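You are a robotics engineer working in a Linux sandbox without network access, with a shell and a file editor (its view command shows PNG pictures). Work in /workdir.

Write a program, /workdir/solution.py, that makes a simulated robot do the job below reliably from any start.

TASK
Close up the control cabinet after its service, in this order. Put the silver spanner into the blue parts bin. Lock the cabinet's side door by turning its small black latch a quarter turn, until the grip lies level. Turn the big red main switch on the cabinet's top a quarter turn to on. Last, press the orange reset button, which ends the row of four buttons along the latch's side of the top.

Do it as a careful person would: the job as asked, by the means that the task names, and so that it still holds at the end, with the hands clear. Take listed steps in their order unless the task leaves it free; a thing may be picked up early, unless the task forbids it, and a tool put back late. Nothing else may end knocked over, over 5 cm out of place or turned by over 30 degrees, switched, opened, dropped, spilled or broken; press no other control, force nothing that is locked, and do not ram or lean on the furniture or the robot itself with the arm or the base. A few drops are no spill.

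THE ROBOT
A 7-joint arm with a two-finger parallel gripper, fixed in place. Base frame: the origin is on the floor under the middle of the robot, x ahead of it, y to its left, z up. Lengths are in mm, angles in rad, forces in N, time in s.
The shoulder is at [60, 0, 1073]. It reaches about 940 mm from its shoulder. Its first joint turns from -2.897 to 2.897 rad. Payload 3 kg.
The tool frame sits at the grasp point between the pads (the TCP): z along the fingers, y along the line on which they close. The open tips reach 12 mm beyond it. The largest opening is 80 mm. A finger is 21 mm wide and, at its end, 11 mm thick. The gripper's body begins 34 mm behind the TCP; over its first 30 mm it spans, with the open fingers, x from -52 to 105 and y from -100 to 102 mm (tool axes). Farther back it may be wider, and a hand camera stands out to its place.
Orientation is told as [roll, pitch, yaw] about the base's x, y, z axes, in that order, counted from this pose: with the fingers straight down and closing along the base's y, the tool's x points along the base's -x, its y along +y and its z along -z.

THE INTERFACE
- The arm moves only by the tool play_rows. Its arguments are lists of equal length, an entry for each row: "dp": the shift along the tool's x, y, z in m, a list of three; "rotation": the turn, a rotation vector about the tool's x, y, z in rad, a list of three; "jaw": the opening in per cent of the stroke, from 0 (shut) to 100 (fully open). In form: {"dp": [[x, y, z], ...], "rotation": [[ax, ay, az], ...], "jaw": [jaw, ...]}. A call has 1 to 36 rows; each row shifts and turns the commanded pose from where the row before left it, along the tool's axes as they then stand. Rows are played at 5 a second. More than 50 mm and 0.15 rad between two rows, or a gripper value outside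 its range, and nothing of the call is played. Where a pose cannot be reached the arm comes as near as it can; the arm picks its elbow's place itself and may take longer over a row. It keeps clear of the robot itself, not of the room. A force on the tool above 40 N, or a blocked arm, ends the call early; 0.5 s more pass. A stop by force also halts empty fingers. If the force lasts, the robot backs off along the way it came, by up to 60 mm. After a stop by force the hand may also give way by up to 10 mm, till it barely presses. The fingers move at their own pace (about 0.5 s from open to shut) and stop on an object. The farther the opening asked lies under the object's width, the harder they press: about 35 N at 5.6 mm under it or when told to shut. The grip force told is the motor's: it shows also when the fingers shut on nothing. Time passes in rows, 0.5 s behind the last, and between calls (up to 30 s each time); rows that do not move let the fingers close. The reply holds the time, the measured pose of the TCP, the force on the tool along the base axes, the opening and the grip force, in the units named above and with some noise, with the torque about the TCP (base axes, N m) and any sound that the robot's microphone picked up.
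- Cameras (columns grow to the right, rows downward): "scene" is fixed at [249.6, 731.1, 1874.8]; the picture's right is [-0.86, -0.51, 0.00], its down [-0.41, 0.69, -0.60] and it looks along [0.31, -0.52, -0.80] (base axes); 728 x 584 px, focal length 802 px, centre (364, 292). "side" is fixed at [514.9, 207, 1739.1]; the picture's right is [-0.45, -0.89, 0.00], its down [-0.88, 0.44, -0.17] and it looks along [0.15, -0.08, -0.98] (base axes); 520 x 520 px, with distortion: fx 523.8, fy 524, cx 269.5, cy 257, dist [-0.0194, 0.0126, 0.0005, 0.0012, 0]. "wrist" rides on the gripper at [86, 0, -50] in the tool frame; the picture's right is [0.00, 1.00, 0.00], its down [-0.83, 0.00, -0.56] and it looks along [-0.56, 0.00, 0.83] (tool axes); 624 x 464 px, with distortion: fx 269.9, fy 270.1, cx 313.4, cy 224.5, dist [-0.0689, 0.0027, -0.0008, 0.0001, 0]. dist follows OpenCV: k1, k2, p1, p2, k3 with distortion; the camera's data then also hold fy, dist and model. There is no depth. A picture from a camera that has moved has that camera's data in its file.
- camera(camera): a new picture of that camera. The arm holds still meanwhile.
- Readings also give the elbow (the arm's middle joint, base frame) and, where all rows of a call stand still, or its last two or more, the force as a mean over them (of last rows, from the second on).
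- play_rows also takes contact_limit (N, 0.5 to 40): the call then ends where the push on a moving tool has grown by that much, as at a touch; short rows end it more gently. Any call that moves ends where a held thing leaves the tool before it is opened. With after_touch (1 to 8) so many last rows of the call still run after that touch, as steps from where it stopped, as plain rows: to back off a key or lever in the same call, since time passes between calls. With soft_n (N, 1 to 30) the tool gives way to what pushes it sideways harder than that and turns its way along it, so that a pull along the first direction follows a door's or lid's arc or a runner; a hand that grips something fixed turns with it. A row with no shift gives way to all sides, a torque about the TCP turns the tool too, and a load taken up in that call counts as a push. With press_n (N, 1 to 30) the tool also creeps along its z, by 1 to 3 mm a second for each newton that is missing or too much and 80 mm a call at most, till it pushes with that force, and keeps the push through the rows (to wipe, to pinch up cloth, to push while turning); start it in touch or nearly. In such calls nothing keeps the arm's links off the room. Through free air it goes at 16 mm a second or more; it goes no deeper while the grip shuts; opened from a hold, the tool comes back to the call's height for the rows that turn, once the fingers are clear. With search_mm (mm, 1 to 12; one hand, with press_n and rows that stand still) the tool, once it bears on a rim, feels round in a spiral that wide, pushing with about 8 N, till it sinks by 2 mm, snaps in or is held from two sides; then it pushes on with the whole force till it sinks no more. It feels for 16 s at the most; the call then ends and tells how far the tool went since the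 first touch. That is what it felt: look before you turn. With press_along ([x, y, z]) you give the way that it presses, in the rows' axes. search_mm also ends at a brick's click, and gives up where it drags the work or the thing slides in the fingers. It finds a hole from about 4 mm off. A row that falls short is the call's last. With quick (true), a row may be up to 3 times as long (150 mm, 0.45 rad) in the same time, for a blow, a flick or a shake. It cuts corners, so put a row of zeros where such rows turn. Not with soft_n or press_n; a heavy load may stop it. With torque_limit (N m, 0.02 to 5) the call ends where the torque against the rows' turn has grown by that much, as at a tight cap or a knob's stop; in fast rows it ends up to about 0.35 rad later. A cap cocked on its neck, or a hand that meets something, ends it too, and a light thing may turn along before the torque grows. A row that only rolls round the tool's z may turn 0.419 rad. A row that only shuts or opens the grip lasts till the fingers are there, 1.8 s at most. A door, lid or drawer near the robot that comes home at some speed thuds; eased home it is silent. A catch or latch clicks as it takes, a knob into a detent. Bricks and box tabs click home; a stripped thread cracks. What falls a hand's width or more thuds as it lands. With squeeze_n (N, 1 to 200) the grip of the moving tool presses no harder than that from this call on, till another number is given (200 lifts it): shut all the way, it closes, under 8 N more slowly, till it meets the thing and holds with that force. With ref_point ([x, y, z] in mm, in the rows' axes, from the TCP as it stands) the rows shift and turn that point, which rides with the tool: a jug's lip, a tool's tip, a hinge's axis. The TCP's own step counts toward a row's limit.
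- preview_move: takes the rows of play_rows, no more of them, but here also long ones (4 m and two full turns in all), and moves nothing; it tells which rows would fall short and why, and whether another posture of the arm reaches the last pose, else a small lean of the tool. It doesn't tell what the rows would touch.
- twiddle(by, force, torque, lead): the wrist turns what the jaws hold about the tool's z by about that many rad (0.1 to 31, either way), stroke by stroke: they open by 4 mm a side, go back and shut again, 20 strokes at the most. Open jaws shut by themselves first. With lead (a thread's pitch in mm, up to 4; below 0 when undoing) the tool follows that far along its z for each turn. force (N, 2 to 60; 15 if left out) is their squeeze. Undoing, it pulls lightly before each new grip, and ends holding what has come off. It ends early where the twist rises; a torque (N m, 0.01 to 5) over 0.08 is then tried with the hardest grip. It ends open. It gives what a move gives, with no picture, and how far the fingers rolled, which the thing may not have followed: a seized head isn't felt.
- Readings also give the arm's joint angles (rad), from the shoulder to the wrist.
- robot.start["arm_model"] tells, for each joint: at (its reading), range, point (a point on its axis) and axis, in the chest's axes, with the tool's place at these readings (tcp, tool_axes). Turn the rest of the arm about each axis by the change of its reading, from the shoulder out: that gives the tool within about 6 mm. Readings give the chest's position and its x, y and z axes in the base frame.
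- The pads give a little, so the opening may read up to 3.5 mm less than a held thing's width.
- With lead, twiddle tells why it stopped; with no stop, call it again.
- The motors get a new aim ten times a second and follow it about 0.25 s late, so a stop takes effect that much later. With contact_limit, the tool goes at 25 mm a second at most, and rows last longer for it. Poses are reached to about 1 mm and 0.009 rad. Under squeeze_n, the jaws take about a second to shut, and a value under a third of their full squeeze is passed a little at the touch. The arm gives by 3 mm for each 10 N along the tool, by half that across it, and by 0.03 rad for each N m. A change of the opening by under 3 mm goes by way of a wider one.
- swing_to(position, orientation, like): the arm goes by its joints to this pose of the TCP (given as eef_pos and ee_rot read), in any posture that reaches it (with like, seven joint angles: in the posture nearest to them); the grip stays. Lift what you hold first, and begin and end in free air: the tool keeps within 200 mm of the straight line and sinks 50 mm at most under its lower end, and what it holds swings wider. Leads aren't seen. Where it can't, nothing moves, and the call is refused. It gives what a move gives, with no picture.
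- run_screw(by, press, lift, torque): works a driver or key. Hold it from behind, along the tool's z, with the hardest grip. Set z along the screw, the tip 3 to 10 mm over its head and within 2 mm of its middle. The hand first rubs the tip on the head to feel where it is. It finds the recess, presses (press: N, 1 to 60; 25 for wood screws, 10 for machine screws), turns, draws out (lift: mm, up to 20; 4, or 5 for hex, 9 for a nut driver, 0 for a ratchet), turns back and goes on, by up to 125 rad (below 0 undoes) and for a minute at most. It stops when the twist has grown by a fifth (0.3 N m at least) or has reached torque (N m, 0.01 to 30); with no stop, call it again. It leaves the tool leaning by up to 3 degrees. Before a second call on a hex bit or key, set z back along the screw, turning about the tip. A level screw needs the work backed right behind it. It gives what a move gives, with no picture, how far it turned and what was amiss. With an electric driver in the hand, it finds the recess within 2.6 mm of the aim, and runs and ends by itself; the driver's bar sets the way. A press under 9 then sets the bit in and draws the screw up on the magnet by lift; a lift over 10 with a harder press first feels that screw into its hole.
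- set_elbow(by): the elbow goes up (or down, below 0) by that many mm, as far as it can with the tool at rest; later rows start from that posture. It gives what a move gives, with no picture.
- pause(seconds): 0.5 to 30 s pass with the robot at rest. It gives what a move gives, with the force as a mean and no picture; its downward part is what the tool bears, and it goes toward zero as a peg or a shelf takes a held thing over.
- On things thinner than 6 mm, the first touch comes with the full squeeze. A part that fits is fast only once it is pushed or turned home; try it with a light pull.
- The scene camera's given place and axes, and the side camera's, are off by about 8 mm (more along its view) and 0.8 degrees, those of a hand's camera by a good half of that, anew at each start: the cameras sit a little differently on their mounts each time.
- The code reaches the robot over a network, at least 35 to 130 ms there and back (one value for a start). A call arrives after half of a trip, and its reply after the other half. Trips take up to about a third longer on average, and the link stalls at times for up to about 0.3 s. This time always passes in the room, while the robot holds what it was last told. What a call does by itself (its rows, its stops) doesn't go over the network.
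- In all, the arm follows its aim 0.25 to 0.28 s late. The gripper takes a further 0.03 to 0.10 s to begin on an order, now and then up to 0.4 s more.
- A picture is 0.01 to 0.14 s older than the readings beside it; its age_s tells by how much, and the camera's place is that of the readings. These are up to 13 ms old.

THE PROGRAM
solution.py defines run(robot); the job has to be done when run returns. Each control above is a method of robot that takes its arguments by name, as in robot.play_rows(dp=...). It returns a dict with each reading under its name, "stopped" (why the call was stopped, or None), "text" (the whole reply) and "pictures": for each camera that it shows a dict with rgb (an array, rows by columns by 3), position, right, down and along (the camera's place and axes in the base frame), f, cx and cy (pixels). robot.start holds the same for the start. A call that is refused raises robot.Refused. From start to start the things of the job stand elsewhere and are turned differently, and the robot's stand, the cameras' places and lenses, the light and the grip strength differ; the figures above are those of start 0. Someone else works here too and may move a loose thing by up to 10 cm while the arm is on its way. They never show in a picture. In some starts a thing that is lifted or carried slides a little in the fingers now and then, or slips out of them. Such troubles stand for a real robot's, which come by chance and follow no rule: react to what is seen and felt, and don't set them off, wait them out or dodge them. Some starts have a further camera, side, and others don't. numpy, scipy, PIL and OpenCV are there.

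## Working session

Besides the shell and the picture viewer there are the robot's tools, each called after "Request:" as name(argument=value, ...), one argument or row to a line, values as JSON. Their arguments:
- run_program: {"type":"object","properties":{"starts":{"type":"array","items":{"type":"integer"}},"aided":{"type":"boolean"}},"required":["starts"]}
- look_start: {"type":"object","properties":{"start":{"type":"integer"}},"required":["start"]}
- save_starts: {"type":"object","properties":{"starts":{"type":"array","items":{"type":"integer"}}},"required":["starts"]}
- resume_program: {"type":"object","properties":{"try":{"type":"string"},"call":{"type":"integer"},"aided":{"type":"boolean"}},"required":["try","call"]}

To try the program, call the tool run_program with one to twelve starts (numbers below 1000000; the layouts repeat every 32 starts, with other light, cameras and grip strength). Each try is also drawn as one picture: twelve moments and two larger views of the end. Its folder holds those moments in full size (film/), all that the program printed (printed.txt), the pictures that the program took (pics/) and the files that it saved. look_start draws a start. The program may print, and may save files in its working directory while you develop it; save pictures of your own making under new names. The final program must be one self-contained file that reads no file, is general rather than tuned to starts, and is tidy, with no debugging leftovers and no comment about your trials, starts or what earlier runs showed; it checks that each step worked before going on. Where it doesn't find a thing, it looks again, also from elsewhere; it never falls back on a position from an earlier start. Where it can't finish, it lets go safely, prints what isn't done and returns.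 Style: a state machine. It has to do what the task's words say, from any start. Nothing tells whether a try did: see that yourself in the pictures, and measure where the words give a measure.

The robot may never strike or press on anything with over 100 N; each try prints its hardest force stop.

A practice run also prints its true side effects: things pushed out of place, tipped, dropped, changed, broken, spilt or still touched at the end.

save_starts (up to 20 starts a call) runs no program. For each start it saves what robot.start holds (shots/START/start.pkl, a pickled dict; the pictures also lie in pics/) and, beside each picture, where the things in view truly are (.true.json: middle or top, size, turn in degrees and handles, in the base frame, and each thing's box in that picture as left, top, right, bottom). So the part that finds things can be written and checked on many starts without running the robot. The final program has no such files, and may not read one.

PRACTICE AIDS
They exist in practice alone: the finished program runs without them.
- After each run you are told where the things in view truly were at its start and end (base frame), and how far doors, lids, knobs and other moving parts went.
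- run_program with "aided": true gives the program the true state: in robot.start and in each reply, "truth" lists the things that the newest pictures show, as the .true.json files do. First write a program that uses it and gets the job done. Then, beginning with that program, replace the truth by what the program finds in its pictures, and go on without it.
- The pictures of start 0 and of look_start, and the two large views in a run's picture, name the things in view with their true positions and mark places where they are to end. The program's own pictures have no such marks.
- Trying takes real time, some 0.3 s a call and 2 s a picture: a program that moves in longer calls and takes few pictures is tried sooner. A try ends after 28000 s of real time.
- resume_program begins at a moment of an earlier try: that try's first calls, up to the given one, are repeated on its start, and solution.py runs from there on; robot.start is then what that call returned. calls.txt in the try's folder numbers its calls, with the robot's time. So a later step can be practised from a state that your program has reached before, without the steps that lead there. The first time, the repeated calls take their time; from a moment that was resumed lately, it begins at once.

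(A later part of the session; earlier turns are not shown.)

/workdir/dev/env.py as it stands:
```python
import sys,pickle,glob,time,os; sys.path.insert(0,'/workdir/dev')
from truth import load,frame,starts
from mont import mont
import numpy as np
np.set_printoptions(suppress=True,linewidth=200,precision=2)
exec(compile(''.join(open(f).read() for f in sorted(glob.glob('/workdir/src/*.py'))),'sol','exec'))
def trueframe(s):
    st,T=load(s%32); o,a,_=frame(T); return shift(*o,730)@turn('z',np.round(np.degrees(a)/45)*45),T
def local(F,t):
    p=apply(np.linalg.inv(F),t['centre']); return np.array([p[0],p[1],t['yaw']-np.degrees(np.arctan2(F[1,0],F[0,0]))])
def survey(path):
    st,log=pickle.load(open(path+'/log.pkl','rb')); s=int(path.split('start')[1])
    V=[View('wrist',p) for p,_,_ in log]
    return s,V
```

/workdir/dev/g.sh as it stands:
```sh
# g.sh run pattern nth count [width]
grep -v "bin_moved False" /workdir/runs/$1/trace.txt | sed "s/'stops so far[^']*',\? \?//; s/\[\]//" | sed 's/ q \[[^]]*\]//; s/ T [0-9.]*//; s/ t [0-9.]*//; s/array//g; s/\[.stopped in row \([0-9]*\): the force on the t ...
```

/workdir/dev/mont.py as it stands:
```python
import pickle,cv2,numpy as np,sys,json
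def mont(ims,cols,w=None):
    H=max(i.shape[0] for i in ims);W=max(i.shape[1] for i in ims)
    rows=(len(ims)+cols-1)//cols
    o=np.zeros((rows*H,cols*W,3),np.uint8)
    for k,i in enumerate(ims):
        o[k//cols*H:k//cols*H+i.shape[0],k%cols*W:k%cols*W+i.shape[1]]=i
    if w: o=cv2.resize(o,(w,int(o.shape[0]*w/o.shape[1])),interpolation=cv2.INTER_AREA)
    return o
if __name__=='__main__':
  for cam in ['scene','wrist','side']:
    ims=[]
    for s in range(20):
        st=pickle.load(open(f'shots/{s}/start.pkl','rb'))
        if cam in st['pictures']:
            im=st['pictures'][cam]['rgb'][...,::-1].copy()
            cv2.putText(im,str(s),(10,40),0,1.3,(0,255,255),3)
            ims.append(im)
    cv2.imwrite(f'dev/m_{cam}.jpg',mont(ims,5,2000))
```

```bash
cd /workdir; cat src/e_plan.py
```

```text
# ---------------------------------------------------------------- planning the moves on the top

SAFE_HEIGHT = 215
GRASP_OPENING, RELEASE_OPENING = 30, 40


def box_points(xs, ys, zs, spacing=11):
    """Points on the surface of a box, given its range along each axis."""
    axes = [np.linspace(a, b, int(np.ceil(abs(b - a) / spacing)) + 1) for a, b in (xs, ys, zs)]
    points = grid(*axes).reshape(-1, 3)
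    return points[((points == points.min(0)) | (points == points.max(0))).any(1)]


def finger_points(opening):
    inner = opening / 2
    finger = np.concatenate([box_points((-10.5, 10.5), (inner, inner + 11), (-8, 12), 7),
                             box_points((-10.5, 10.5), (inner + 8, inner + 26), (-34, -20))])
    return np.concatenate([finger, finger * [1, -1, 1]])


HAND_POINTS = np.concatenate([
    box_points((-22, 22), (-102, 102), (-70, -34)), box_points((-32, 32), (-102, 102), (-105, -70), 14),
    box_points((-52, -30), (-18, 18), (-80, -42)), box_points((70, 112), (-17, 17), (-80, -42)),
    box_points((30, 70), (-10, 10), (-100, -62)), box_points((-45, 45), (-45, 45), (-160, -100), 15),
    box_points((-32, 32), (-90, 90), (-150, -105), 16)])
SPANNER_POINTS = np.concatenate([box_points((-87, 60), (-10, 10), (0, 7)), box_points((60, 87), (-15, 15), (0, 7))])
FIXTURES = [  # centre x, y, half sizes and height
    (0, 0, 33, 33, 12), (0, 0, 25, 25, 52), (-95, 36, 15, 87, 13), (95, 36, 15, 87, 13),
    (-95, -36, 16, 16, 18), (95, -36, 16, 16, 18), (118, 514, 48, 51, 95), (0, 680, 200, 100, 900)]


class Relief:
    """Heights of everything on the top, grown by a margin. Straight above it the way is free."""

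    CELL, ORIGIN, SHAPE = 2, np.array([-500, -350]), (500, 600)

    def __init__(self, bin_place, margin):
        self.heights = np.zeros(self.SHAPE, np.float32)
        blocks = [(shift(x, y), *sizes) for x, y, *sizes in FIXTURES]
        for side in (-1, 1) if bin_place is not None else ():
            blocks += [(flat(*bin_place) @ shift(x=side * (BIN_RIM[0] - 4)), 4, BIN_RIM[1], BIN_HEIGHT),
                       (flat(*bin_place) @ shift(y=side * (BIN_RIM[1] - 5)), BIN_RIM[0], 5, BIN_HEIGHT)]
        for pose, half_x, half_y, height in sorted(blocks, key=lambda block: block[3]):
            cells = (apply(pose, corners(half_x + margin, half_y + margin))[:, :2] - self.ORIGIN) / self.CELL
            cv2.fillConvexPoly(self.heights, np.round(cells[:, ::-1] * 16).astype(np.int32), height + margin, shift=4)

    def under(self, points):
        cells = np.clip(np.round((points[..., :2] - self.ORIGIN) / self.CELL).astype(int), 0, np.array(self.SHAPE) - 1)
        return self.heights[cells[..., 0], cells[..., 1]]

    def room(self, poses, points):
        """For each pose, how far the points could sink before they meet something."""
        poses, result = np.reshape(poses, (-1, 4, 4)), []
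        for i in range(0, len(poses), 500):
            placed = points @ poses[i:i + 500, :3, :3].transpose(0, 2, 1) + poses[i:i + 500, None, :3, 3]
            result.append((placed[..., 2] - self.under(placed)).min(1))
        return np.concatenate(result or [[]])


def tip_height(lean):
    """The TCP's height over a surface that the leaning finger tips just touch."""
    return 12 * np.cos(np.radians(lean)) + 10.5 * abs(np.sin(np.radians(lean)))


def raised(poses, height=SAFE_HEIGHT):
    poses = np.array(poses)
    poses[..., 2, 3] = height
    return poses


def grasp_table(places, most_lean):
    """Grasps across the shank in the spanner's frame, those nearest to upright at its balance point first."""
    choices = itertools.product(places, (0, 180), range(-most_lean, most_lean + 1, 10))
    return np.array([hand_pose(along, 0, tip_height(lean), yaw, lean) for along, yaw, lean
                     in sorted(choices, key=lambda choice: abs(choice[0] - SPANNER_BALANCE) + abs(choice[2]))])


# Which grasps will do, and how far inside the top's borders the spanner has to lie for them.
Standard = namedtuple("Standard", "grasps inset")
STEADY = Standard(grasp_table((-3, 3, 9), 20), 70)
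MAKESHIFT = Standard(grasp_table(range(-45, 28, 12), 40), -20)


def plucking_table():
    """Deep grasps for a spanner with air under it, such that both of its ends stay clear of the hand."""
    poses = grasp_table(range(-42, 49, 15), 60)
    poses[:, 2, 3] = 2
    ends = np.linalg.inv(poses) @ np.transpose([(side * SPANNER_LENGTH / 2, 0, 3, 1) for side in (-1, 1)])
    return poses[ends[:, 2].min(1) > -32]


PLUCKS = plucking_table()

# Finger tips on the spanner, in its frame, and grips on a long wall of the bin, in its frame; the best first.
PRESSES = np.array([
    shift(along, 0, SPANNER_THICKNESS) @ hand_pose(0, 0, 0, yaw, lean) @ shift(-10.5 * np.sign(lean), 0, -12)
    for along, yaw, lean in sorted(itertools.product(range(-70, 57, 14), range(0, 360, 15), range(-60, 41, 10)),
                                   key=lambda choice: abs(choice[0]) + 2 * abs(choice[2]))])
RIM_GRIPS = np.array([hand_pose(side * (BIN_RIM[0] - 3), along, BIN_HEIGHT - depth, yaw, lean)
                      for lean in sorted(range(-50, 51, 10), key=abs) for depth in (12, 4)
                      for along in (0, 30, -30, 60, -60, 85, -85) for side in (-1, 1) for yaw in (90, 270)])


def mouth_table():
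    """Poses in the bin's frame with the hand across its mouth, those nearest to upright first."""
    angles = sorted(itertools.product(range(-54, 55, 18), (-14, 0, 14), range(-60, 61, 10), (90, 270)),
                    key=lambda choice: np.hypot(choice[0], choice[2]))
    turns = [turn("y", roll) @ hand_pose(0, 0, 0, yaw + skew, lean) for roll, skew, lean, yaw in angles]
    places = [shift(x, y, BIN_HEIGHT) for x in (-40, -30, -16, 0, 16, 30, 40) for y in range(-80, 81, 20)]
    return (np.array(places) @ np.array(turns)[:, None]).reshape(-1, 4, 4)


BIN_MOUTH = mouth_table()
BALL_UNDERSIDE = np.array([(r * np.cos(a), r * np.sin(a), -np.sqrt(1 - r * r))
                           for r in (0.3, 0.7, 1) for a in np.radians(range(0, 360, 24))])

# The state that acts next, the hand's pose for it, and how far it is to slide the thing.
Plan = namedtuple("Plan", "action pose shift", defaults=[None])


class Planner:
    """Chooses how to get the spanner into the bin. The hand comes and goes straight from above."""

    def __init__(self, arm, bin_place, margin, failed=()):
        self.arm, self.bin_place, self.margin, self.failed = arm, bin_place, margin, failed
        self.relief = Relief(bin_place, margin)
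        self.spare_grasps = 4 if margin > 5 else 1

    def reachable(self, poses):
        """Which poses the arm can take, and come down to, with its wrist clear of the things."""
        model, frame = self.arm.model, self.arm.frame
        good = model.within_reach(frame @ poses)
        for pose in self.failed:
            good &= (distance(poses, pose) > 20) | (abs(poses - pose)[:, :3, :3].max((1, 2)) > 0.3)
        if good.any():
            joints, reached = model.overhand(frame @ poses[good])
            reached &= model.inverse(frame @ raised(poses[good]), joints, 12)[1]
            reached &= (joints[:, 6] > model.limits[6, 0] + 0.45) & (joints[:, 6] < model.limits[6, 1] - 0.45)
            centres, radii = model.balls(joints)
            points = apply(np.linalg.inv(frame), centres)[:, :, None] + radii[:, None, None] * BALL_UNDERSIDE
            good[good] = reached & (points[..., 2] > self.relief.under(points)).all((1, 2))
        return good

    def free(self, poses, opening):
        """Which poses keep the hand off everything but the top under the finger tips."""
        free = self.relief.room(poses, finger_points(opening)) > -1
        free[free] = self.relief.room(poses[free], HAND_POINTS) > 5
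        return free

    def over_bin(self):
        """Poses within reach with the fingers in the bin's mouth, each as low as the hand allows."""
        poses = flat(*self.bin_place) @ BIN_MOUTH
        poses = poses[self.arm.model.within_reach(self.arm.frame @ poses)][:8000]
        poses[:, 2, 3] -= self.relief.room(poses, np.concatenate([HAND_POINTS, finger_points(RELEASE_OPENING)]))
        return poses[poses[:, 2, 3] < SAFE_HEIGHT]

    def bin_in_reach(self):
        return self.reachable(self.over_bin[::5]).any()

    def release(self, held, start):
        """The pose that brings the spanner, held so in the tool's frame, gently into the bin, and its cost."""
        poses = self.over_bin.copy()
        local = np.linalg.inv(flat(*self.bin_place)) @ poses @ held
        body = corners(87, 15, 3) @ local[:, :3, :3].transpose(0, 2, 1) + local[:, None, :3, 3]
        lift = np.maximum(18 - body[..., 2].min(1), 0)
        poses[:, 2, 3] += lift
        slack = (BIN_FOOT - abs(body[..., :2])).min((1, 2))
        twist = abs(self.arm.model.roll(self.arm.frame @ poses) - self.arm.model.roll(self.arm.frame @ start[None]))
        cost = (local[:, 2, 3] + 0.5 * body[..., 2].min(1) + 1.5 * lift + 2 * np.maximum(30 - slack, 0)
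                + 8 * twist + 110 * (1 + poses[:, 2, 2]) ** 2)
        order = [i for i in cost.argsort() if slack[i] > 12]
        for i in range(0, len(order), 60):
            reached = self.reachable(poses[order[i:i + 60]])
            if reached.any():
                best = order[i + reached.argmax()]
                return poses[best], cost[best]
        return None, np.inf

    def suits(self, spanner, standard):
        """Whether the spanner would lie well there, with room for several grasps."""
        return (on_top(spanner, max(standard.inset + 20, 40))
                and self.free(flat(*spanner) @ standard.grasps, GRASP_OPENING).sum() >= self.spare_grasps)

    def best_grasp(self, action, spanner, grasps, choice=1):
        """The best grasp from which the spanner can be put into the bin, if there are that many to choose from."""
        poses = spanner @ grasps
        poses = poses[self.free(poses, GRASP_OPENING)]
        poses = poses[self.reachable(poses)][:16]
        if len(poses) < choice or not self.bin_in_reach:
            return None
        balance = apply(spanner, (SPANNER_BALANCE, 0, 0))
        costs = [self.release(np.linalg.inv(pose) @ spanner, pose)[1]
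                 + 2 * np.hypot(*(pose[:3, 3] - balance)[:2]) + 100 * np.hypot(*pose[:2, 2]) for pose in poses]
        return Plan(action, poses[np.argmin(costs)]) if min(costs) < np.inf else None

    def grasp(self, spanner, standard, choice=1):
        inside = on_top(spanner, standard.inset)
        return self.best_grasp(State.GRASP, flat(*spanner), standard.grasps, choice) if inside else None

    def drag(self, spanner, standard):
        """The shortest slide of the spanner, under the shut finger tips, to where it can be grasped."""
        if not self.bin_in_reach:
            return None
        presses = flat(*spanner) @ PRESSES
        presses = presses[self.free(presses, 0)]
        presses = presses[self.reachable(presses)][:80]
        tight, body = Relief(self.bin_place, 3), apply(flat(*spanner), SPANNER_POINTS)
        touching, roomy = tight.under(body) > 0, Planner(self.arm, self.bin_place, 2 * self.margin - 5)
        for way in offsets(10, 150)[1:] if len(presses) else []:
            path, goal = np.linspace(way / 8, way, 8), spanner + way
            if tight.under(body[~touching] + path[:, None]).any() or not roomy.suits(goal, standard):
                continue
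            poses = presses[on_top(presses[:, :3, 3] + way, 10)]
            for part in path:
                poses = poses[self.free(shift(*part) @ poses, 0)]
            poses = poses[self.reachable(shift(*way) @ poses)]
            if len(poses) and roomy.grasp(goal, standard, roomy.spare_grasps):
                return Plan(State.DRAG, poses[0], way)
        return None

    def rim_grips(self):
        poses = flat(*self.bin_place) @ RIM_GRIPS
        poses = poses[self.relief.room(poses, HAND_POINTS) > 0]
        return poses[self.reachable(poses)]

    def rim_grip(self, way):
        """A grip on a long wall of the bin by which it can be slid that way."""
        after = Planner(self.arm, self.bin_place + way, self.margin)
        poses = self.rim_grips[after.reachable(shift(*way) @ self.rim_grips)]
        return Plan(State.SLIDE_BIN, poses[0], way) if len(poses) else None

    def bin_slides(self, spanner, step):
        """Shifts of the bin that run it into nothing, the shortest first, each with a planner for what follows."""
        fixed = Relief(None, 3)
        foot = apply(flat(*self.bin_place), box_points(*[(-half, half) for half in BIN_RIM], (0, 0)))
        body = apply(np.linalg.inv(flat(*self.bin_place)) @ flat(*spanner), SPANNER_POINTS)
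        for way in offsets(step, 165)[1:] if len(self.rim_grips) else []:
            path = np.linspace(way / 8, way, 8)[:, None]
            inside = (abs(body - apply(turn("z", -self.bin_place[2]), path))[..., :2] < BIN_FOOT).all(-1)
            if on_top(self.bin_place + way, 55) and not inside.any() and not fixed.under(foot + path).any():
                yield way, Planner(self.arm, self.bin_place + way, 2 * self.margin - 5)

    def make_room(self, spanner, standard):
        """The shortest slide of the bin that lets the spanner be stowed, from the nearest good place for it."""
        alone = Planner(self.arm, None, 2 * self.margin - 5)
        goal = next((spanner + way for way in offsets(10, 150) if alone.suits(spanner + way, standard)), None)
        for way, after in self.bin_slides(spanner, 15) if goal is not None else []:
            if after.grasp(goal, standard, after.spare_grasps) and (plan := self.rim_grip(way)):
                return plan
        return None

    def make_room_to_drag(self, spanner, standard):
        """The shortest slide of the bin after which the spanner can be dragged out."""
        for way, after in self.bin_slides(spanner, 20):
            if after.drag(spanner, standard) and (plan := self.rim_grip(way)):
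                return plan
        return None


def planners(arm, bin_place, failed):
    """Planners in order of preference: away from poses that have failed, and with a wide margin."""
    for avoid in [failed, []] if failed else [[]]:
        for margin in (10, 5):
            yield Planner(arm, bin_place, margin, avoid)


def plan_for(arm, bin_place, spanner, failed, standards):
    """The least intrusive next step toward grasping the spanner, by the first standard that can be met."""
    for planner in planners(arm, bin_place, failed):
        steps = itertools.product(standards, (planner.grasp, planner.drag, planner.make_room))
        for standard, step in (*steps, (MAKESHIFT, planner.make_room_to_drag)):
            if plan := step(spanner, standard):
                return plan
    return None


def plan_to_pluck(arm, bin_place, spanner, failed):
    plans = (planner.best_grasp(State.PLUCK, spanner, PLUCKS) for planner in planners(arm, bin_place, failed))
    return next(filter(None, plans), None)
```

```bash
cd /workdir; cat src/f_job.py
```

```text
# ---------------------------------------------------------------- the job

class State(Enum):
    FIND_CABINET = auto()
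    CALIBRATE = auto()
    SURVEY = auto()
    INSPECT = auto()
    CHOOSE = auto()
    DRAG = auto()
    SLIDE_BIN = auto()
    GRASP = auto()
    PLUCK = auto()
    STOW = auto()
    CHECK_BIN = auto()
    RETURN_BIN = auto()
    REACH_LATCH = auto()
    TURN_LATCH = auto()
    REACH_SWITCH = auto()
    TURN_SWITCH = auto()
    PRESS_RESET = auto()
    DONE = auto()


MOST_TRIES = {State.SURVEY: 24, State.INSPECT: 16, State.CHOOSE: 20, State.DRAG: 8, State.GRASP: 10, State.STOW: 12,
              State.SLIDE_BIN: 6, State.CHECK_BIN: 16, State.RETURN_BIN: 5}
STEPS = ["put the spanner into the bin", "lock the door", "turn the main switch on", "press the reset button"]

# Hand poses (x, y, z, yaw, lean) from which the camera sees the panel, and the free end of the top.
PANEL_VIEWS = [(0, 20, 250, 100, 0), (-30, 40, 215, 45, -20), (-70, 100, 230, -10, 5)]
SURVEY_VIEWS = [(-10, 110, 220, 60, 20), (-110, 290, 310, 25, 15), (-10, 230, 350, 85, 10)]

LATCH_OPENING, DOOR_GAP = 48, shift(x=-28)
OVER_SWITCH, SWITCH_OPENING = SWITCH.face @ shift(z=-50), 48


class LatchPoses:
    """Poses at the latch, with the fingers one over the other and the wrist leaning away from the robot's body."""

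    def __init__(self, lean):
        self.orientation = turn("z", -lean) @ LATCH.face @ turn("z", 90)
        self.orientation[:3, 3] = 0
        self.pinching = shift(*apply(LATCH.face, (0, 0, 15 - tip_height(lean)))) @ self.orientation
        self.before = shift(y=10) @ DOOR_GAP @ self.on_wing(-25)
        self.above = raised(self.before, 240)

    def on_wing(self, angle):
        """The corner of the upper pad on the latch's upper wing, when that stands at this angle."""
        point = apply(LATCH.face @ turn("z", angle), (16, -LATCH_HALF_WIDTH, 7))
        return shift(*point) @ self.orientation @ shift(-10.5, LATCH_OPENING / 2, -12)


class Job:
    """The state machine. Each state is handled by the method of its name, which returns the next state."""

    def __init__(self, robot):
        self.robot, self.arm = robot, Arm(robot)
        self.tries, self.steps_done = Counter(), 0
        self.mount = np.zeros(6)
        self.views = []
        self.bin = self.spanner = self.propped = self.plan = self.held = self.latch = None
        self.leads = []
        self.bin_slid = np.zeros(3)
        self.failed_looks, self.failed_poses = 0, []

    def run(self):
        state = State.FIND_CABINET
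        try:
            while state is not State.DONE:
                self.tries[state] += 1
                if self.tries[state] > MOST_TRIES.get(state, 4):
                    raise Unfinished(f"{state.name} keeps failing")
                print(state.name)
                state = getattr(self, state.name.lower())()
            print("The cabinet is closed up.")
        except (Unfinished, self.robot.Refused, ValueError, cv2.error) as reason:
            print(f"Stopped: {reason}. Not done: {'; '.join(STEPS[self.steps_done:])}.")
            self.let_go()

    def let_go(self):
        """Lays a held spanner back where it was picked up, and lifts the hand clear."""
        with contextlib.suppress(self.robot.Refused):
            if self.holding():
                self.travel(self.plan.pose)
                self.arm.move(shift(z=2) @ self.plan.pose, contact_limit=4)
            self.arm.grip(GRASP_OPENING)
            if self.tries[State.CALIBRATE] and self.arm.pose[2, 3] > 0:
                self.rise()

    # ---- moving and looking

    def holding(self):
        return self.held is not None and self.arm.opening > 3.5

    def rise(self, height=SAFE_HEIGHT):
        pose = self.arm.pose
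        return pose[2, 3] > height - 5 or self.arm.move(raised(pose, height), step=25)

    def travel(self, goal):
        """Goes to a pose high over the top: by the joints when empty, along a straight way when holding."""
        if self.holding():
            way = self.carrying_way(goal)
            legs = zip([self.arm.pose, *way], way)
            return self.arm.follow([pose for a, b in legs for pose in between(a, b, 25, 0.14)])
        joints = self.arm.posture(goal)
        return joints is not None and self.rise() and self.arm.swing(goal, joints)

    def carrying_way(self, goal):
        """Poses that keep the held spanner higher than the bin, and level for as long as the arm's reach allows."""
        points = np.concatenate([apply(self.held, SPANNER_POINTS), HAND_POINTS])
        for lateness in (6, 3, 2, 1, 0.7):
            way = self.arm.carry(goal, lateness)
            way[:, 2, 3] = np.maximum(way[:, 2, 3], BIN_HEIGHT + 30 - (way[:, 2, :3] @ points.T).min(1))
            if self.arm.model.overhand(self.arm.frame @ way)[1].all():
                break
        return way

    def toward_robot(self, point):
        way = (apply(np.linalg.inv(self.arm.frame), self.arm.model.shoulder) - point) * [1, 1, 0]
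        return way / np.linalg.norm(way)

    def look(self):
        view = View(self.robot.camera(camera="wrist")["pictures"]["wrist"])
        view.place(self.arm.frame, self.mount)
        if self.holding():
            view.cover(apply(self.arm.pose @ self.held, SPANNER_COVER))
        return view

    def look_from(self, pose, attempt=0):
        """A picture from that pose, or from as near to it as the arm gets; on later attempts from beside it."""
        pose = shift(30 * np.sin(2 * attempt), 30 * np.sin(4 * attempt), 15 * min(attempt, 2)) @ pose @ turn(
            "z", 15 * np.sin(2 * attempt))
        inward = self.toward_robot(pose[:3, 3])
        for pull in range(0, 400, 20):
            if self.arm.posture(shift(*inward * pull) @ pose) is not None:
                self.travel(shift(*inward * pull) @ pose)
                break
        return self.look()

    def look_down_at(self, place, height):
        point = place * [1, 1, 0]
        inward = self.toward_robot(point)
        facing = np.degrees(np.arctan2(inward[1], inward[0]))
        return self.look_from(hand_pose(*(point + 70 * inward)[:2], height, facing - 25, -25), self.failed_looks)

    def unmoved(self, spanner=True):
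        """Whether a new picture agrees with where the things were last seen, as far as it shows them."""
        view = self.look()
        if bin_moved(view, self.bin):
            return False
        if spanner and self.spanner.outline is LYING_FLAT:
            sighting = find_spanner([view], self.bin, near=self.spanner.place)
            return sighting.share < 0.25 or sighting.fit > 0.4
        return True

    def come_down(self, pose, opening, spanner=True):
        """Brings the hand to just over the pose, and makes sure on the way that nothing has been moved."""
        self.arm.jaw = opening
        return (self.travel(raised(pose)) and self.unmoved(spanner)
                and self.arm.move(shift(z=60) @ pose, contact_limit=5) and self.unmoved(spanner)
                and self.arm.move(shift(z=7) @ pose, contact_limit=5))

    def touch(self, pose, higher):
        """Creeps down onto the surface that the pose lies on, which may be that much higher. False if not felt."""
        self.arm.move(shift(z=-4) @ pose, step=1.2, contact_limit=3)
        return bool(self.arm.reading["stopped"]) and -3.5 < self.arm.pose[2, 3] - pose[2, 3] < higher

    def take(self, spanner):
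        """Shuts the fingers on the spanner, which has that pose. Opens them again if they hold no such thing."""
        self.arm.grip(0, squeeze_n=20)
        if 3.5 < self.arm.opening < 20:
            self.held = np.linalg.inv(self.arm.pose) @ spanner
        else:
            self.arm.grip(GRASP_OPENING)
        return self.holding()

    # ---- states: finding things

    def find_cabinet(self):
        """Looks for the panel in the first pictures, then all round."""

        def pictures():
            if self.tries[State.FIND_CABINET] == 1:
                yield from (picture for _, picture in sorted(self.robot.start["pictures"].items(), reverse=True))
            x, y, z = self.robot.start["eef_pos"]
            for change in (0, 40, -40, -80, 80):
                bearing = np.degrees(np.arctan2(y, x)) + change
                self.arm.frame = np.eye(4)
                pose = turn("z", bearing) @ hand_pose(480, 0, z, 0, 10 * self.tries[State.FIND_CABINET] - 5)
                if (joints := self.arm.posture(pose)) is not None and self.arm.swing(pose, joints):
                    for name in ("wrist", "scene"):
                        yield self.robot.camera(camera=name)["pictures"][name]

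        for picture in pictures():
            if found := spot_cabinet(View(picture)):
                self.arm.frame = found[0]
                return State.CALIBRATE
        return State.FIND_CABINET

    def calibrate(self):
        """Measures the cabinet's pose from close by."""
        for pose in PANEL_VIEWS:
            self.views.append(self.look_from(hand_pose(*pose), self.tries[State.CALIBRATE] - 1))
            if len(self.views) == 1:
                found = spot_cabinet(self.views[0])
                self.arm.frame = self.arm.frame @ found[0] if found else self.arm.frame
        result = calibrate(self.views, self.arm.frame)
        if result is None:
            return State.CALIBRATE if any(map(spot_cabinet, self.views)) else State.FIND_CABINET
        self.arm.frame, self.mount = result
        self.views = self.views[-3:]
        return State.SURVEY

    def survey(self):
        """Finds the bin and the spanner afresh."""
        poses = SURVEY_VIEWS if len(self.views) >= len(PANEL_VIEWS) else PANEL_VIEWS[::2] + SURVEY_VIEWS
        attempt = self.failed_looks + len(self.failed_poses)
        views = self.views + [self.look_from(hand_pose(*pose), attempt) for pose in poses]
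        self.views = []
        self.bin = find_bin(views)
        if self.bin is None:
            self.note_failed_look("the bin is not to be seen")
            return State.SURVEY
        sighting = find_spanner(views, self.bin)
        self.propped = find_propped_spanner(views, self.bin, sighting.fit) if self.tries[State.STOW] else None
        if self.propped is not None:
            return State.CHOOSE
        if sighting.fit > 0.55 and sighting.share > 0.45:
            return self.spanner_seen(sighting)
        singles = sorted((find_spanner([view], self.bin) for view in views), key=lambda s: -s.fit * s.share)
        self.leads = [lead.place for lead in (sighting, *singles)]
        return State.INSPECT

    def inspect(self):
        """Looks straight down at the likeliest places. A fallen spanner may stand on its edge."""
        visited = []
        for lead in self.leads:
            if all(np.hypot(*(lead - place)[:2]) > 30 for place in visited):
                visited.append(lead)
                view = self.look_down_at(lead, SAFE_HEIGHT)
                for outline, inset in ((LYING_FLAT, -5), (ON_EDGE, 12)):
                    sighting = find_spanner([view], self.bin, outline)
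                    if sighting.fit > 0.6 and sighting.share > 0.5 and on_top(sighting.place, inset):
                        return self.spanner_seen(sighting)
        self.note_failed_look("the spanner is not to be seen")
        return State.CHECK_BIN

    def note_failed_look(self, reason):
        self.failed_looks += 1
        if self.failed_looks > 4:
            raise Unfinished(reason)

    def spanner_seen(self, sighting):
        """If the spanner lies where it lay before, the last approach is not to be repeated."""
        if self.spanner is not None and abs(sighting.place - self.spanner.place).max() < 8:
            self.failed_poses.append(self.plan.pose)
        else:
            self.failed_poses = []
        self.spanner = sighting
        return State.CHOOSE

    # ---- states: the spanner

    def choose(self):
        """Plans to grasp the spanner, or to make that possible first."""
        if self.propped is not None:
            plan = plan_to_pluck(self.arm, self.bin, self.propped, self.failed_poses)
        else:
            patient = self.tries[State.DRAG] + self.tries[State.SLIDE_BIN] < 4
            standards = [STEADY, MAKESHIFT] if patient else [MAKESHIFT]
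            plan = plan_for(self.arm, self.bin, self.spanner.place, self.failed_poses, standards)
        if plan is None:
            self.spanner = None
            self.note_failed_look("the hand cannot get at the spanner or the bin")
            return State.SURVEY
        self.plan, self.failed_looks = plan, 0
        return plan.action

    def drag(self):
        """Slides the spanner under the shut finger tips to where there is room to grasp it."""
        pose, way = self.plan.pose, self.plan.shift
        higher = 6 if self.spanner.outline is LYING_FLAT else 22
        if self.come_down(shift(z=higher) @ pose, 0) and self.touch(pose, higher):
            self.arm.move(shift(*way) @ self.arm.pose, step=5, press_n=6, press_along=(-pose[2, :3]).tolist())
        self.rise()
        return State.SURVEY

    def slide(self, plan):
        """Slides the bin by its rim, raised a little so that its foot does not dig in."""
        arm, pose = self.arm, plan.pose
        if (self.come_down(shift(z=25) @ pose, RELEASE_OPENING, spanner=False) and arm.move(pose, contact_limit=4)
                and self.unmoved(spanner=False)):
            arm.grip(0, squeeze_n=15)
            if arm.opening > 1:
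                before = arm.pose
                arm.move(shift(z=3) @ before)
                arm.move(shift(*plan.shift) @ arm.pose, step=8, contact_limit=10)
                slid = difference(before, arm.pose)[0] * [1, 1, 0]
                self.bin, self.bin_slid = self.bin + slid, self.bin_slid + slid
                arm.move(shift(*slid) @ before)
            arm.grip(RELEASE_OPENING)
        self.rise()

    def slide_bin(self):
        self.slide(self.plan)
        return State.SURVEY

    def grasp(self):
        """Feels for the top on both sides of the shank, and grips it."""
        pose = self.plan.pose
        if self.come_down(pose, GRASP_OPENING) and self.touch(pose, 3.5) and self.unmoved():
            self.arm.move(shift(z=-0.3) @ self.arm.pose)
            if self.take(flat(*self.spanner.place)):
                return State.STOW
        self.rise()
        return State.SURVEY

    def pluck(self):
        """Grips a spanner that has come to rest on the bin's wall."""
        pose = self.plan.pose
        if (self.come_down(pose, GRASP_OPENING, spanner=False) and self.arm.move(pose, contact_limit=3)
                and self.take(self.propped)):
            return State.STOW
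        self.failed_poses.append(pose)
        self.rise()
        return State.SURVEY

    def stow(self):
        """Carries the spanner into the bin's mouth and lets go. If the bin has moved, finds it again first."""
        arm = self.arm
        releases = (planner.release(self.held, arm.pose)[0] for planner in planners(arm, self.bin, self.failed_poses))
        goal = next((pose for pose in releases if pose is not None), None)
        if goal is None:
            raise Unfinished("the bin is out of reach")
        if self.travel(shift(z=40) @ goal) and self.holding() and self.unmoved(spanner=False):
            arm.move(goal, contact_limit=4)
        if self.holding() and distance(arm.pose, goal) > 15:
            self.failed_poses.append(goal)
            attempt = self.tries[State.STOW] - 1
            place = find_bin([self.look_from(hand_pose(*pose), attempt) for pose in SURVEY_VIEWS[1:]])
            self.bin = self.bin if place is None else place
            return State.STOW
        self.held = self.spanner = None
        arm.grip(RELEASE_OPENING)
        return State.CHECK_BIN

    def check_bin(self):
        """Goes on only if the spanner is seen in the bin."""
        view = self.look_down_at(self.bin, 270)
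        place, fit, _ = fit_bin([view], self.bin)
        if fit > 0.5 and spanner_in_bin(view, place):
            self.bin, self.steps_done = place, 1
            return State.RETURN_BIN
        self.views = [view]
        return State.SURVEY

    def return_bin(self):
        """Slides the bin back if it had to make room. The other steps do not depend on it."""
        tries = self.tries[State.RETURN_BIN]
        if np.linalg.norm(self.bin_slid) < (15 if tries == 1 else 30) or not on_top(self.bin - self.bin_slid, 40):
            return State.REACH_LATCH
        plans = (planner.rim_grip(-self.bin_slid) for planner in planners(self.arm, self.bin, self.failed_poses))
        plan = next(filter(None, plans), None)
        if plan is None or tries == MOST_TRIES[State.RETURN_BIN]:
            print("Not done: slide the bin back to its place.")
            return State.REACH_LATCH
        self.failed_poses.append(plan.pose)
        self.slide(plan)
        return State.CHECK_BIN

    # ---- states: the controls

    def reach_latch(self):
        """Brings the hand down beside the door, to face the latch."""
        arm = self.arm
        choices = [poses for poses in map(LatchPoses, (33, 25, 18, 10, 0))
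                   if all(arm.model.beside(arm.frame @ pose) is not None for pose in (poses.before, poses.above))]
        self.latch = (choices + [LatchPoses(0)] * 4)[self.tries[State.REACH_LATCH] - 1]
        joints = arm.model.beside(arm.frame @ self.latch.above)
        if joints is None:
            raise Unfinished("the latch is out of reach")
        arm.jaw = LATCH_OPENING
        if self.travel(hand_pose(-100, 0, 300, 20)) and arm.swing(self.latch.above, joints):
            if arm.move(self.latch.before):
                return State.TURN_LATCH
            arm.move(self.latch.above)
        return State.REACH_LATCH

    def turn_latch(self):
        """Unless the grip is seen to lie level, walks its upper wing round with one finger and pinches it level."""
        arm, poses = self.arm, self.latch
        angle = read_grip(self.look(), LATCH)
        if angle is not None and abs(angle - 90) < 5:
            self.steps_done = 2
            arm.move(poses.above)
            return State.REACH_SWITCH
        arc = [poses.on_wing(angle) for angle in range(-25, 71, 5)]
        if (arm.move(DOOR_GAP @ arc[0]) and arm.move(arc[0], contact_limit=6) and arm.follow(arc[1:], contact_limit=10)
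                and arm.move(poses.pinching, contact_limit=6)):
            arm.grip(0, squeeze_n=15)
            arm.grip(LATCH_OPENING)
        arm.move(DOOR_GAP @ arm.pose)
        arm.move(poses.before)
        return State.TURN_LATCH

    def reach_switch(self):
        self.arm.jaw = SWITCH_OPENING
        arrived = self.travel(raised(OVER_SWITCH, 280)) and self.arm.move(OVER_SWITCH)
        return State.TURN_SWITCH if arrived else State.REACH_SWITCH

    def turn_switch(self):
        """Unless the handle is seen to stand at on, grips it and turns it there."""
        arm = self.arm
        angle = read_grip(self.look(), SWITCH)
        if angle is not None and abs(angle - 90) < 8:
            self.steps_done = 3
            return State.PRESS_RESET
        start, holding = turn("z", 0 if angle is None or angle < 8 else angle), SWITCH.face @ shift(z=3)
        if arm.move(OVER_SWITCH @ start) and arm.move(holding @ start, contact_limit=6):
            arm.grip(0, squeeze_n=25)
            if 9 < arm.opening < 20:
                arm.move(holding @ turn("z", 91), angle=0.07, torque_limit=1.2)
            arm.grip(SWITCH_OPENING)
        arm.move(raised(arm.pose, OVER_SWITCH[2, 3]))
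        return State.TURN_SWITCH

    def press_reset(self):
        """Presses the button home with the shut fingers, and goes on only if it was heard to click."""
        arm, clicks = self.arm, self.arm.clicks
        touching = shift(z=tip_height(0)) @ hand_pose(*RESET_BUTTON, 20)
        arm.jaw = 0
        if (self.travel(raised(touching)) and arm.move(shift(z=35) @ touching)
                and arm.move(shift(z=5) @ touching, contact_limit=4)):
            arm.move(shift(z=-6.5) @ touching, step=0.8)
        self.rise()
        if arm.clicks == clicks:
            return State.PRESS_RESET
        self.steps_done = 4
        return State.DONE


def run(robot):
    Job(robot).run()
```

```bash
cd /workdir; cat dev/harness.py; cat dev/x_res.py; cat dev/x_wall.py; cat dev/t16.py; cat dev/mk.sh; sh dev/g.sh 039_start239 ^SURVEY 1 60
```

```text
# ======== development harness
import pickle as _pk, sys as _sys
_LOG=[]; _LAST={}; _OUT=open('trace.txt','w'); _print=print; _brief=[]
def print(*a): _print(*a,file=_OUT,flush=True); _brief.append(' '.join(map(str,a)))
def _t(*a): _print('     ',*a,file=_OUT,flush=True)
np.set_printoptions(suppress=True,linewidth=200,precision=2)
class _Robot:
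    def __init__(s,r): s.r=r; s.start=r.start; s.Refused=r.Refused; s.job=None
    def __getattr__(s,name):
        def call(**kw):
            try: r=getattr(s.r,name)(**kw)
            except s.r.Refused as e: _t('REFUSED',name,e); _brief.append('REFUSED'); raise
            J=s.job
            if name=='camera':
                T={t['name']:t for t in r.get('truth',[])}; F=J.arm.frame; out=[]
                for n in('spanner','parts bin'):
                    if n in T: out.append((n,np.append(apply(np.linalg.inv(F),T[n]['centre']),[T[n]['yaw']-np.degrees(np.arctan2(F[1,0],F[0,0])),T[n]['tilt']]).round()))
                for n in('spanner','parts bin'):
                    if n in T:
                        c=np.array(T[n]['centre']); k=_LAST.get(n,c); _LAST[n]=c
                        if np.linalg.norm(c-k)>6 and (n!='spanner' or J.held is None): out.append(f' MOVED {n} {(c-k).round()}'); _brief.append(f'[{n[-3:]}{np.linalg.norm(c-k):.0f}]')
                _LOG.append(dict(state=[b for b in _brief if b.isupper() and b not in('SHORT','THUD','REFUSED')][-1],caller=_sys._getframe(2).f_code.co_name,pic=r['pictures'][kw['camera']],truth=T,frame=F,mount=J.mount,bin=J.bin,spanner=J.spanner and J.spanner.place,pose=J.arm.pose,held=J.held))
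                _t('pic',len(_LOG)-1,*out)
            elif name=='preview_move': _t('preview',r.get('would fall short'))
            else:
                p=np.linalg.inv(J.arm.frame)@measured_pose(r); T={t['name']:t for t in r.get('truth',[])}; ex=''
                if J.held is not None and 'spanner' in T:
                    c=apply(np.linalg.inv(measured_pose(r)),T['spanner']['centre']); ex=f"inhand {c.round()} vs {apply(J.held,[0,0,4]).round()} tilt {T['spanner']['tilt']} vs {np.degrees(np.arccos(np.clip((p@J.held)[2,2],-1,1))):.0f}"
                for n in('spanner','parts bin'):
                    if n in T:
                        c=np.array(T[n]['centre']); k=_LAST.get(n,c); _LAST[n]=c
                        if np.linalg.norm(c-k)>6 and (n!='spanner' or J.held is None): ex+=f' MOVED {n} {(c-k).round()}'; _brief.append(f'[{n[-3:]}{np.linalg.norm(c-k):.0f}]')
                skip=('mean f','time_s','eef_pos','ee_rot','ft_','opening','grip_force','joint','elbow','chest')
                _t(name[:5],len(kw.get('dp',[])),{k:v for k,v in kw.items() if k in('contact_limit','press_n','torque_limit','squeeze_n')} or '',p[:3,3].round(1),'F',r['ft_force'],'T',round(float(np.linalg.norm(r['ft_torque'])),2),'open',r['opening'],*(['G',r['grip_force']] if r['grip_force']>3 else []),'q',np.round(r['joint angles'],1),'t',r['time_s'],[l[:130] for l in r['text'].split('\n') if not l.startswith(skip)] or '',ex)
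                if 'thud' in r['text']: _brief.append('THUD')
                if 'out of reach' in r['text']: _brief.append('SHORT')
            return r
        return call
def _spy(name,fmt=lambda r:r):
    f=globals()[name]
    def g(*a,**k):
        r=f(*a,**k)
        if _sys._getframe(1).f_code.co_name!='<genexpr>': _t(name,fmt(r))
        return r
    globals()[name]=g
for _n in('find_bin','bin_moved','spanner_in_bin','read_grip'): _spy(_n)
_spy('find_spanner',lambda s:(s.place,s.outline.height,round(float(s.fit),2),round(float(s.share),2)))
_spy('fit_propped_spanner',lambda r:(r[0].round(),round(float(r[1]),2),round(float(r[2]),2)))
_spy('plan_to_pluck',lambda p:p and (p.pose[:3,3],p.pose[:3,2]))
_spy('plan_for',lambda p:p and (p.action.name,p.pose[:3,3],p.pose[:3,2],p.shift))
def run(robot):
    if 'arm_model' not in robot.start: robot.start['arm_model']=_pk.load(open('/workdir/shots/0/start.pkl','rb'))['arm_model']; _print('no model')
    r=_Robot(robot); r.job=Job(r)
    try: r.job.run()
    finally:
        _pk.dump(_LOG,open('log.pkl','wb')); _print(' '.join(_brief).replace('FIND_CABINET CALIBRATE SURVEY CHOOSE','..').replace('RETURN_BIN REACH_LATCH TURN_LATCH TURN_LATCH REACH_SWITCH TURN_SWITCH TURN_SWITCH PRESS_RESET The cabinet is closed up.','..ok'))

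class Job(Job):
    def __init__(s,r):
        super().__init__(r); s.tries[State.STOW]=1
    def reach_latch(s): return State.DONE

MOST_TRIES.update({k:v+6 for k,v in MOST_TRIES.items()})
class Job(Job):
    plucked=False; drops=0
    def pluck(s):
        s.plucked=True; return super().pluck()
    def reach_latch(s): return State.DONE
    def stow(s):
        if s.plucked or s.drops>=3: return super().stow()
        s.drops+=1
        arm=s.arm; rng=np.random.default_rng(int(arm.reading['time_s']*10))
        goal=next(g for g in (p.release(s.held,arm.pose)[0] for p in planners(arm,s.bin,[])) if g is not None)
        way=s.carrying_way(shift(z=40)@goal); way=np.array([way[0]]+[p for a,b in zip(way,way[1:]) for p in between(a,b,3,.14)])
        loc=np.linalg.inv(flat(*s.bin))@way@s.held; out=(abs(loc[:,:2,3])-BIN_RIM).max(1)
        k=int(np.argmax(out<rng.uniform(8,40)))
        # turn the spanner across the wall so that a propped landing is likely
        side=(abs(loc[k,:2,3])-BIN_RIM).argmax(); a=np.degrees(np.arctan2(loc[k,1,0],loc[k,0,0]))-90*side
        d=-((a+90)%180-90)+rng.uniform(-35,35); c=(way[k]@s.held)[:3,3]
        last=shift(*c)@turn('z',d)@shift(*-c)@way[k]
        ps=[arm.pose,*way[:k+1:8],way[k]]+([last] if arm.posture(last) is not None and abs(arm.posture(last)[6])<2.5 else [])
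        arm.follow([p for a,b in zip(ps,ps[1:]) for p in between(a,b,25,.14)]); s.held=s.spanner=None; arm.grip(40); arm.note(s.robot.pause(seconds=1.5))
        T={t['name']:t for t in s.robot.r.camera(camera='scene')['truth']}; t=T.get('spanner')
        if t is not None: _brief.append(f"<{apply(np.linalg.inv(arm.frame@flat(*s.bin)),t['centre']).round()} tilt {t['tilt']}>")
        return State.CHECK_BIN
from env import *
# groups of survey pictures -> find_propped_spanner against the truth
ims=[]
for r in sys.argv[1:]:
    L=pickle.load(open(f'/workdir/runs/{r}/log.pkl','rb')); k=0
    while k<len(L):
        if L[k]['state']!='SURVEY': k+=1; continue
        j=k
        while j<len(L) and L[j]['state']=='SURVEY': j+=1
        G=L[k-(1 if L[k-1]['state']=='CHECK_BIN' else 3 if L[k-1]['state']=='CALIBRATE' else 0):j]; k0=k; k=j
        T={}
        for e in G: T.update(e['truth'])
        if 'spanner' not in T or 'parts bin' not in T: continue
        F=G[-1]['frame']; c=apply(np.linalg.inv(F),T['spanner']['centre'])
        if c[2]<15 and not os.environ.get('ALL'): continue
        V=[View(e['pic']) for e in G]
        for v in V: v.place(F,G[-1]['mount'])
        t=time.time(); b=local(F,T['parts bin']); p,fit,sh=fit_propped_spanner(V,b); dt=time.time()-t
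        fl=find_spanner(V,b)
        print(r,k0,len(V),'true',c.round(),round(local(F,T['spanner'])[2]),T['spanner']['tilt'],'err',(apply(tilted(p[None])[0],[0,0,4])-c).round(),p[3:].round(),f'fit {fit:.2f} sh {sh:.2f} flat {fl.fit:.2f} {fl.share:.2f} {dt:.0f}s',flush=True)
        if c[2]>15:
            o=LYING_FLAT.points[::2]; o=np.column_stack([o.real,o.imag,0*o.real+4])
            for v in (V[-3],V[-2],V[-1]):
                im=v.rgb.copy()
                for q in v.project(apply(tilted(p[None])[0],o)): cv2.circle(im,tuple(q.astype(int).tolist()),0,(255,0,0),-1)
                ims.append(im[:330])
if ims: cv2.imwrite('/workdir/dev/v.jpg',mont(ims[:12],3,1560)[...,::-1])
cd /workdir; if [ "$1" = final ]; then cat src/*.py > solution.py; else cat src/*.py dev/harness.py > solution.py; fi; python -m py_compile solution.py
SURVEY
 pic 3 ('spanner', ([ -6., 284., 77., 137., 93.])) ('parts bin', ([ 2., 387., 63., -90., 0.]))
 find_bin [ 1.99 386.95 269.12]
 find_spanner (([-111., 394., 88.]), 4.0, 0.51, 0.52)
 fit_propped_spanner (([-109., 305., 80., 1., 73.]), 0.5, 0.59)
CHOOSE
 plan_to_pluck None
SURVEY
 find_bin [ 1.63 387.27 269.36]
 find_spanner (([-42. , 302. , 357.5]), 4.0, 0.34, 0.86)
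 fit_propped_spanner (([ -8., 274., 76., 155., 63.]), 0.43, 0.77)
INSPECT
 find_spanner (([ 52., 303., 359.]), 4.0, 0.51, 0.89)
 find_spanner (([ 3., 297., 360.]), 16.0, 0.55, 1.0)
 find_spanner (([143. , 474. , 272.5]), 4.0, 0.52, 0.83)
 find_spanner (([ 86., 293., 359.]), 16.0, 0.54, 0.7)
 find_spanner (([140. , 317. , 90.5]), 4.0, 0.43, 0.88)
 find_spanner (([148., 337., 267.]), 16.0, 0.58, 0.54)
 find_spanner (([140., 413., 268.]), 4.0, 0.5, 0.93)
 find_spanner (([141., 395., 81.]), 16.0, 0.49, 0.78)
CHECK_BIN
 spanner_in_bin False
SURVEY
 find_bin [ 1.64 386.53 270.02]
 find_spanner (([ -6., 547., 180.]), 4.0, 0.55, 0.57)
 fit_propped_spanner (([-10., 294., 72., 141., 63.]), 0.39, 0.89)
CHOOSE
 plan_for None
SURVEY
 find_bin [ 1.55 387.01 269.32]
 find_spanner (([-57., 302., 180.]), 4.0, 0.28, 0.86)
 fit_propped_spanner (([ -7., 275., 75., 155., 63.]), 0.46, 0.8)
CHOOSE
 plan_to_pluck None
SURVEY
 find_bin [ 1.7 387.44 269.13]
 find_spanner (([-39., 303., 358.]), 4.0, 0.34, 0.88)
 fit_propped_spanner (([ -9., 274., 77., 152., 62.]), 0.42, 0.78)
INSPECT
 find_spanner (([ 19. , 304. , 179.5]), 4.0, 0.5, 0.8)
 find_spanner (([ 3. , 303. , 180.5]), 16.0, 0.55, 1.0)
 find_spanner (([ -9. , 546. , 180.5]), 4.0, 0.68, 0.45)
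 find_spanner (([ 15. , 548. , 179.5]), 16.0, 0.55, 0.76)
 find_spanner (([ 13. , 304. , 357.5]), 4.0, 0.47, 0.81)
 find_spanner (([ -2., 303., 0.]), 16.0, 0.54, 0.99)
 find_spanner (([140. , 334. , 90.5]), 4.0, 0.44, 0.88)
 find_spanner (([148. , 385. , 77.5]), 16.0, 0.3, 0.75)
 find_spanner (([140., 451., 269.]), 4.0, 0.47, 0.91)
 find_spanner (([128., 340., 270.]), 16.0, 0.27, 1.0)
 find_spanner (([140., 412., 269.]), 4.0, 0.47, 0.93)
 find_spanner (([ 47., 298., 180.]), 16.0, 0.76, 0.5)
Stopped: the spanner is not to be seen. Not done: put the spanner into the bin; lock the door; turn the main switch on; press the reset button.
```

```bash
cd /workdir; export OMP_NUM_THREADS=1; time python dev/t16.py 039_start239; ls runs | tail -30
```

```text
039_start239 3 11 true [ -6. 284.  77.] 137 93 err [134. -57. -69.] [-268.    1.] fit 0.32 sh 0.83 flat 0.53 0.53 15s
039_start239 16 16 true [ -6. 284.  77.] 137 93 err [-3.  9.  0.] [-217.   63.] fit 0.35 sh 0.81 flat 0.55 0.57 17s
034_start226
034_start227
034_start228
034_start229
034_start230
034_start231
034_start232
034_start233
034_start234
035_start231
036_start231
036_start232
037_start235
037_start236
037_start237
037_start238
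037_start239
037_start240
037_start241
037_start242
037_start243
037_start244
037_start245
038_start11
038_start15
038_start16
038_start18
038_start2
038_start21
039_start239
real	0m47.189s
user	0m46.121s
sys	0m1.196s
```

```bash
cd /workdir; python dev/pics.py runs/039_start239 3 4 5 6 7 8 9 10 11; cat dev/pics.py dev/env.py
```

```text
from env import *
L=pickle.load(open(sys.argv[1]+'/log.pkl','rb')); ims=[]
for k in map(int,sys.argv[2:]):
    e=L[k]; v=View(e['pic']); v.place(e['frame'],e['mount']); im=v.rgb.copy()
    if e['bin'] is not None:
        for p in v.project(apply(flat(*e['bin']),list(bin_edges())[0])): cv2.circle(im,tuple(p.astype(int).tolist()),1,(255,255,0),-1)
    if e['spanner'] is not None:
        o=LYING_FLAT.points[::2]; o=np.column_stack([o.real,o.imag,0*o.real+4])
        for p in v.project(apply(flat(*e['spanner']) if e['held'] is None else e['pose']@e['held'],o)): cv2.circle(im,tuple(p.astype(int).tolist()),0,(255,0,0),-1)
    cv2.putText(im,f"{k} {e['state']}",(5,20),0,.6,(255,0,255),2); ims.append(im)
cv2.imwrite('dev/v.jpg',mont(ims,2 if len(ims)<5 else 3,None if len(ims)<5 else 1560)[...,::-1])
import sys,pickle,glob,time,os; sys.path.insert(0,'/workdir/dev')
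from truth import load,frame,starts
from mont import mont
import numpy as np
np.set_printoptions(suppress=True,linewidth=200,precision=2)
exec(compile(''.join(open(f).read() for f in sorted(glob.glob('/workdir/src/*.py'))),'sol','exec'))
def trueframe(s):
    st,T=load(s%32); o,a,_=frame(T); return shift(*o,730)@turn('z',np.round(np.degrees(a)/45)*45),T
def local(F,t):
    p=apply(np.linalg.inv(F),t['centre']); return np.array([p[0],p[1],t['yaw']-np.degrees(np.arctan2(F[1,0],F[0,0]))])
def survey(path):
    st,log=pickle.load(open(path+'/log.pkl','rb')); s=int(path.split('start')[1])
    V=[View('wrist',p) for p,_,_ in log]
    return s,V
```

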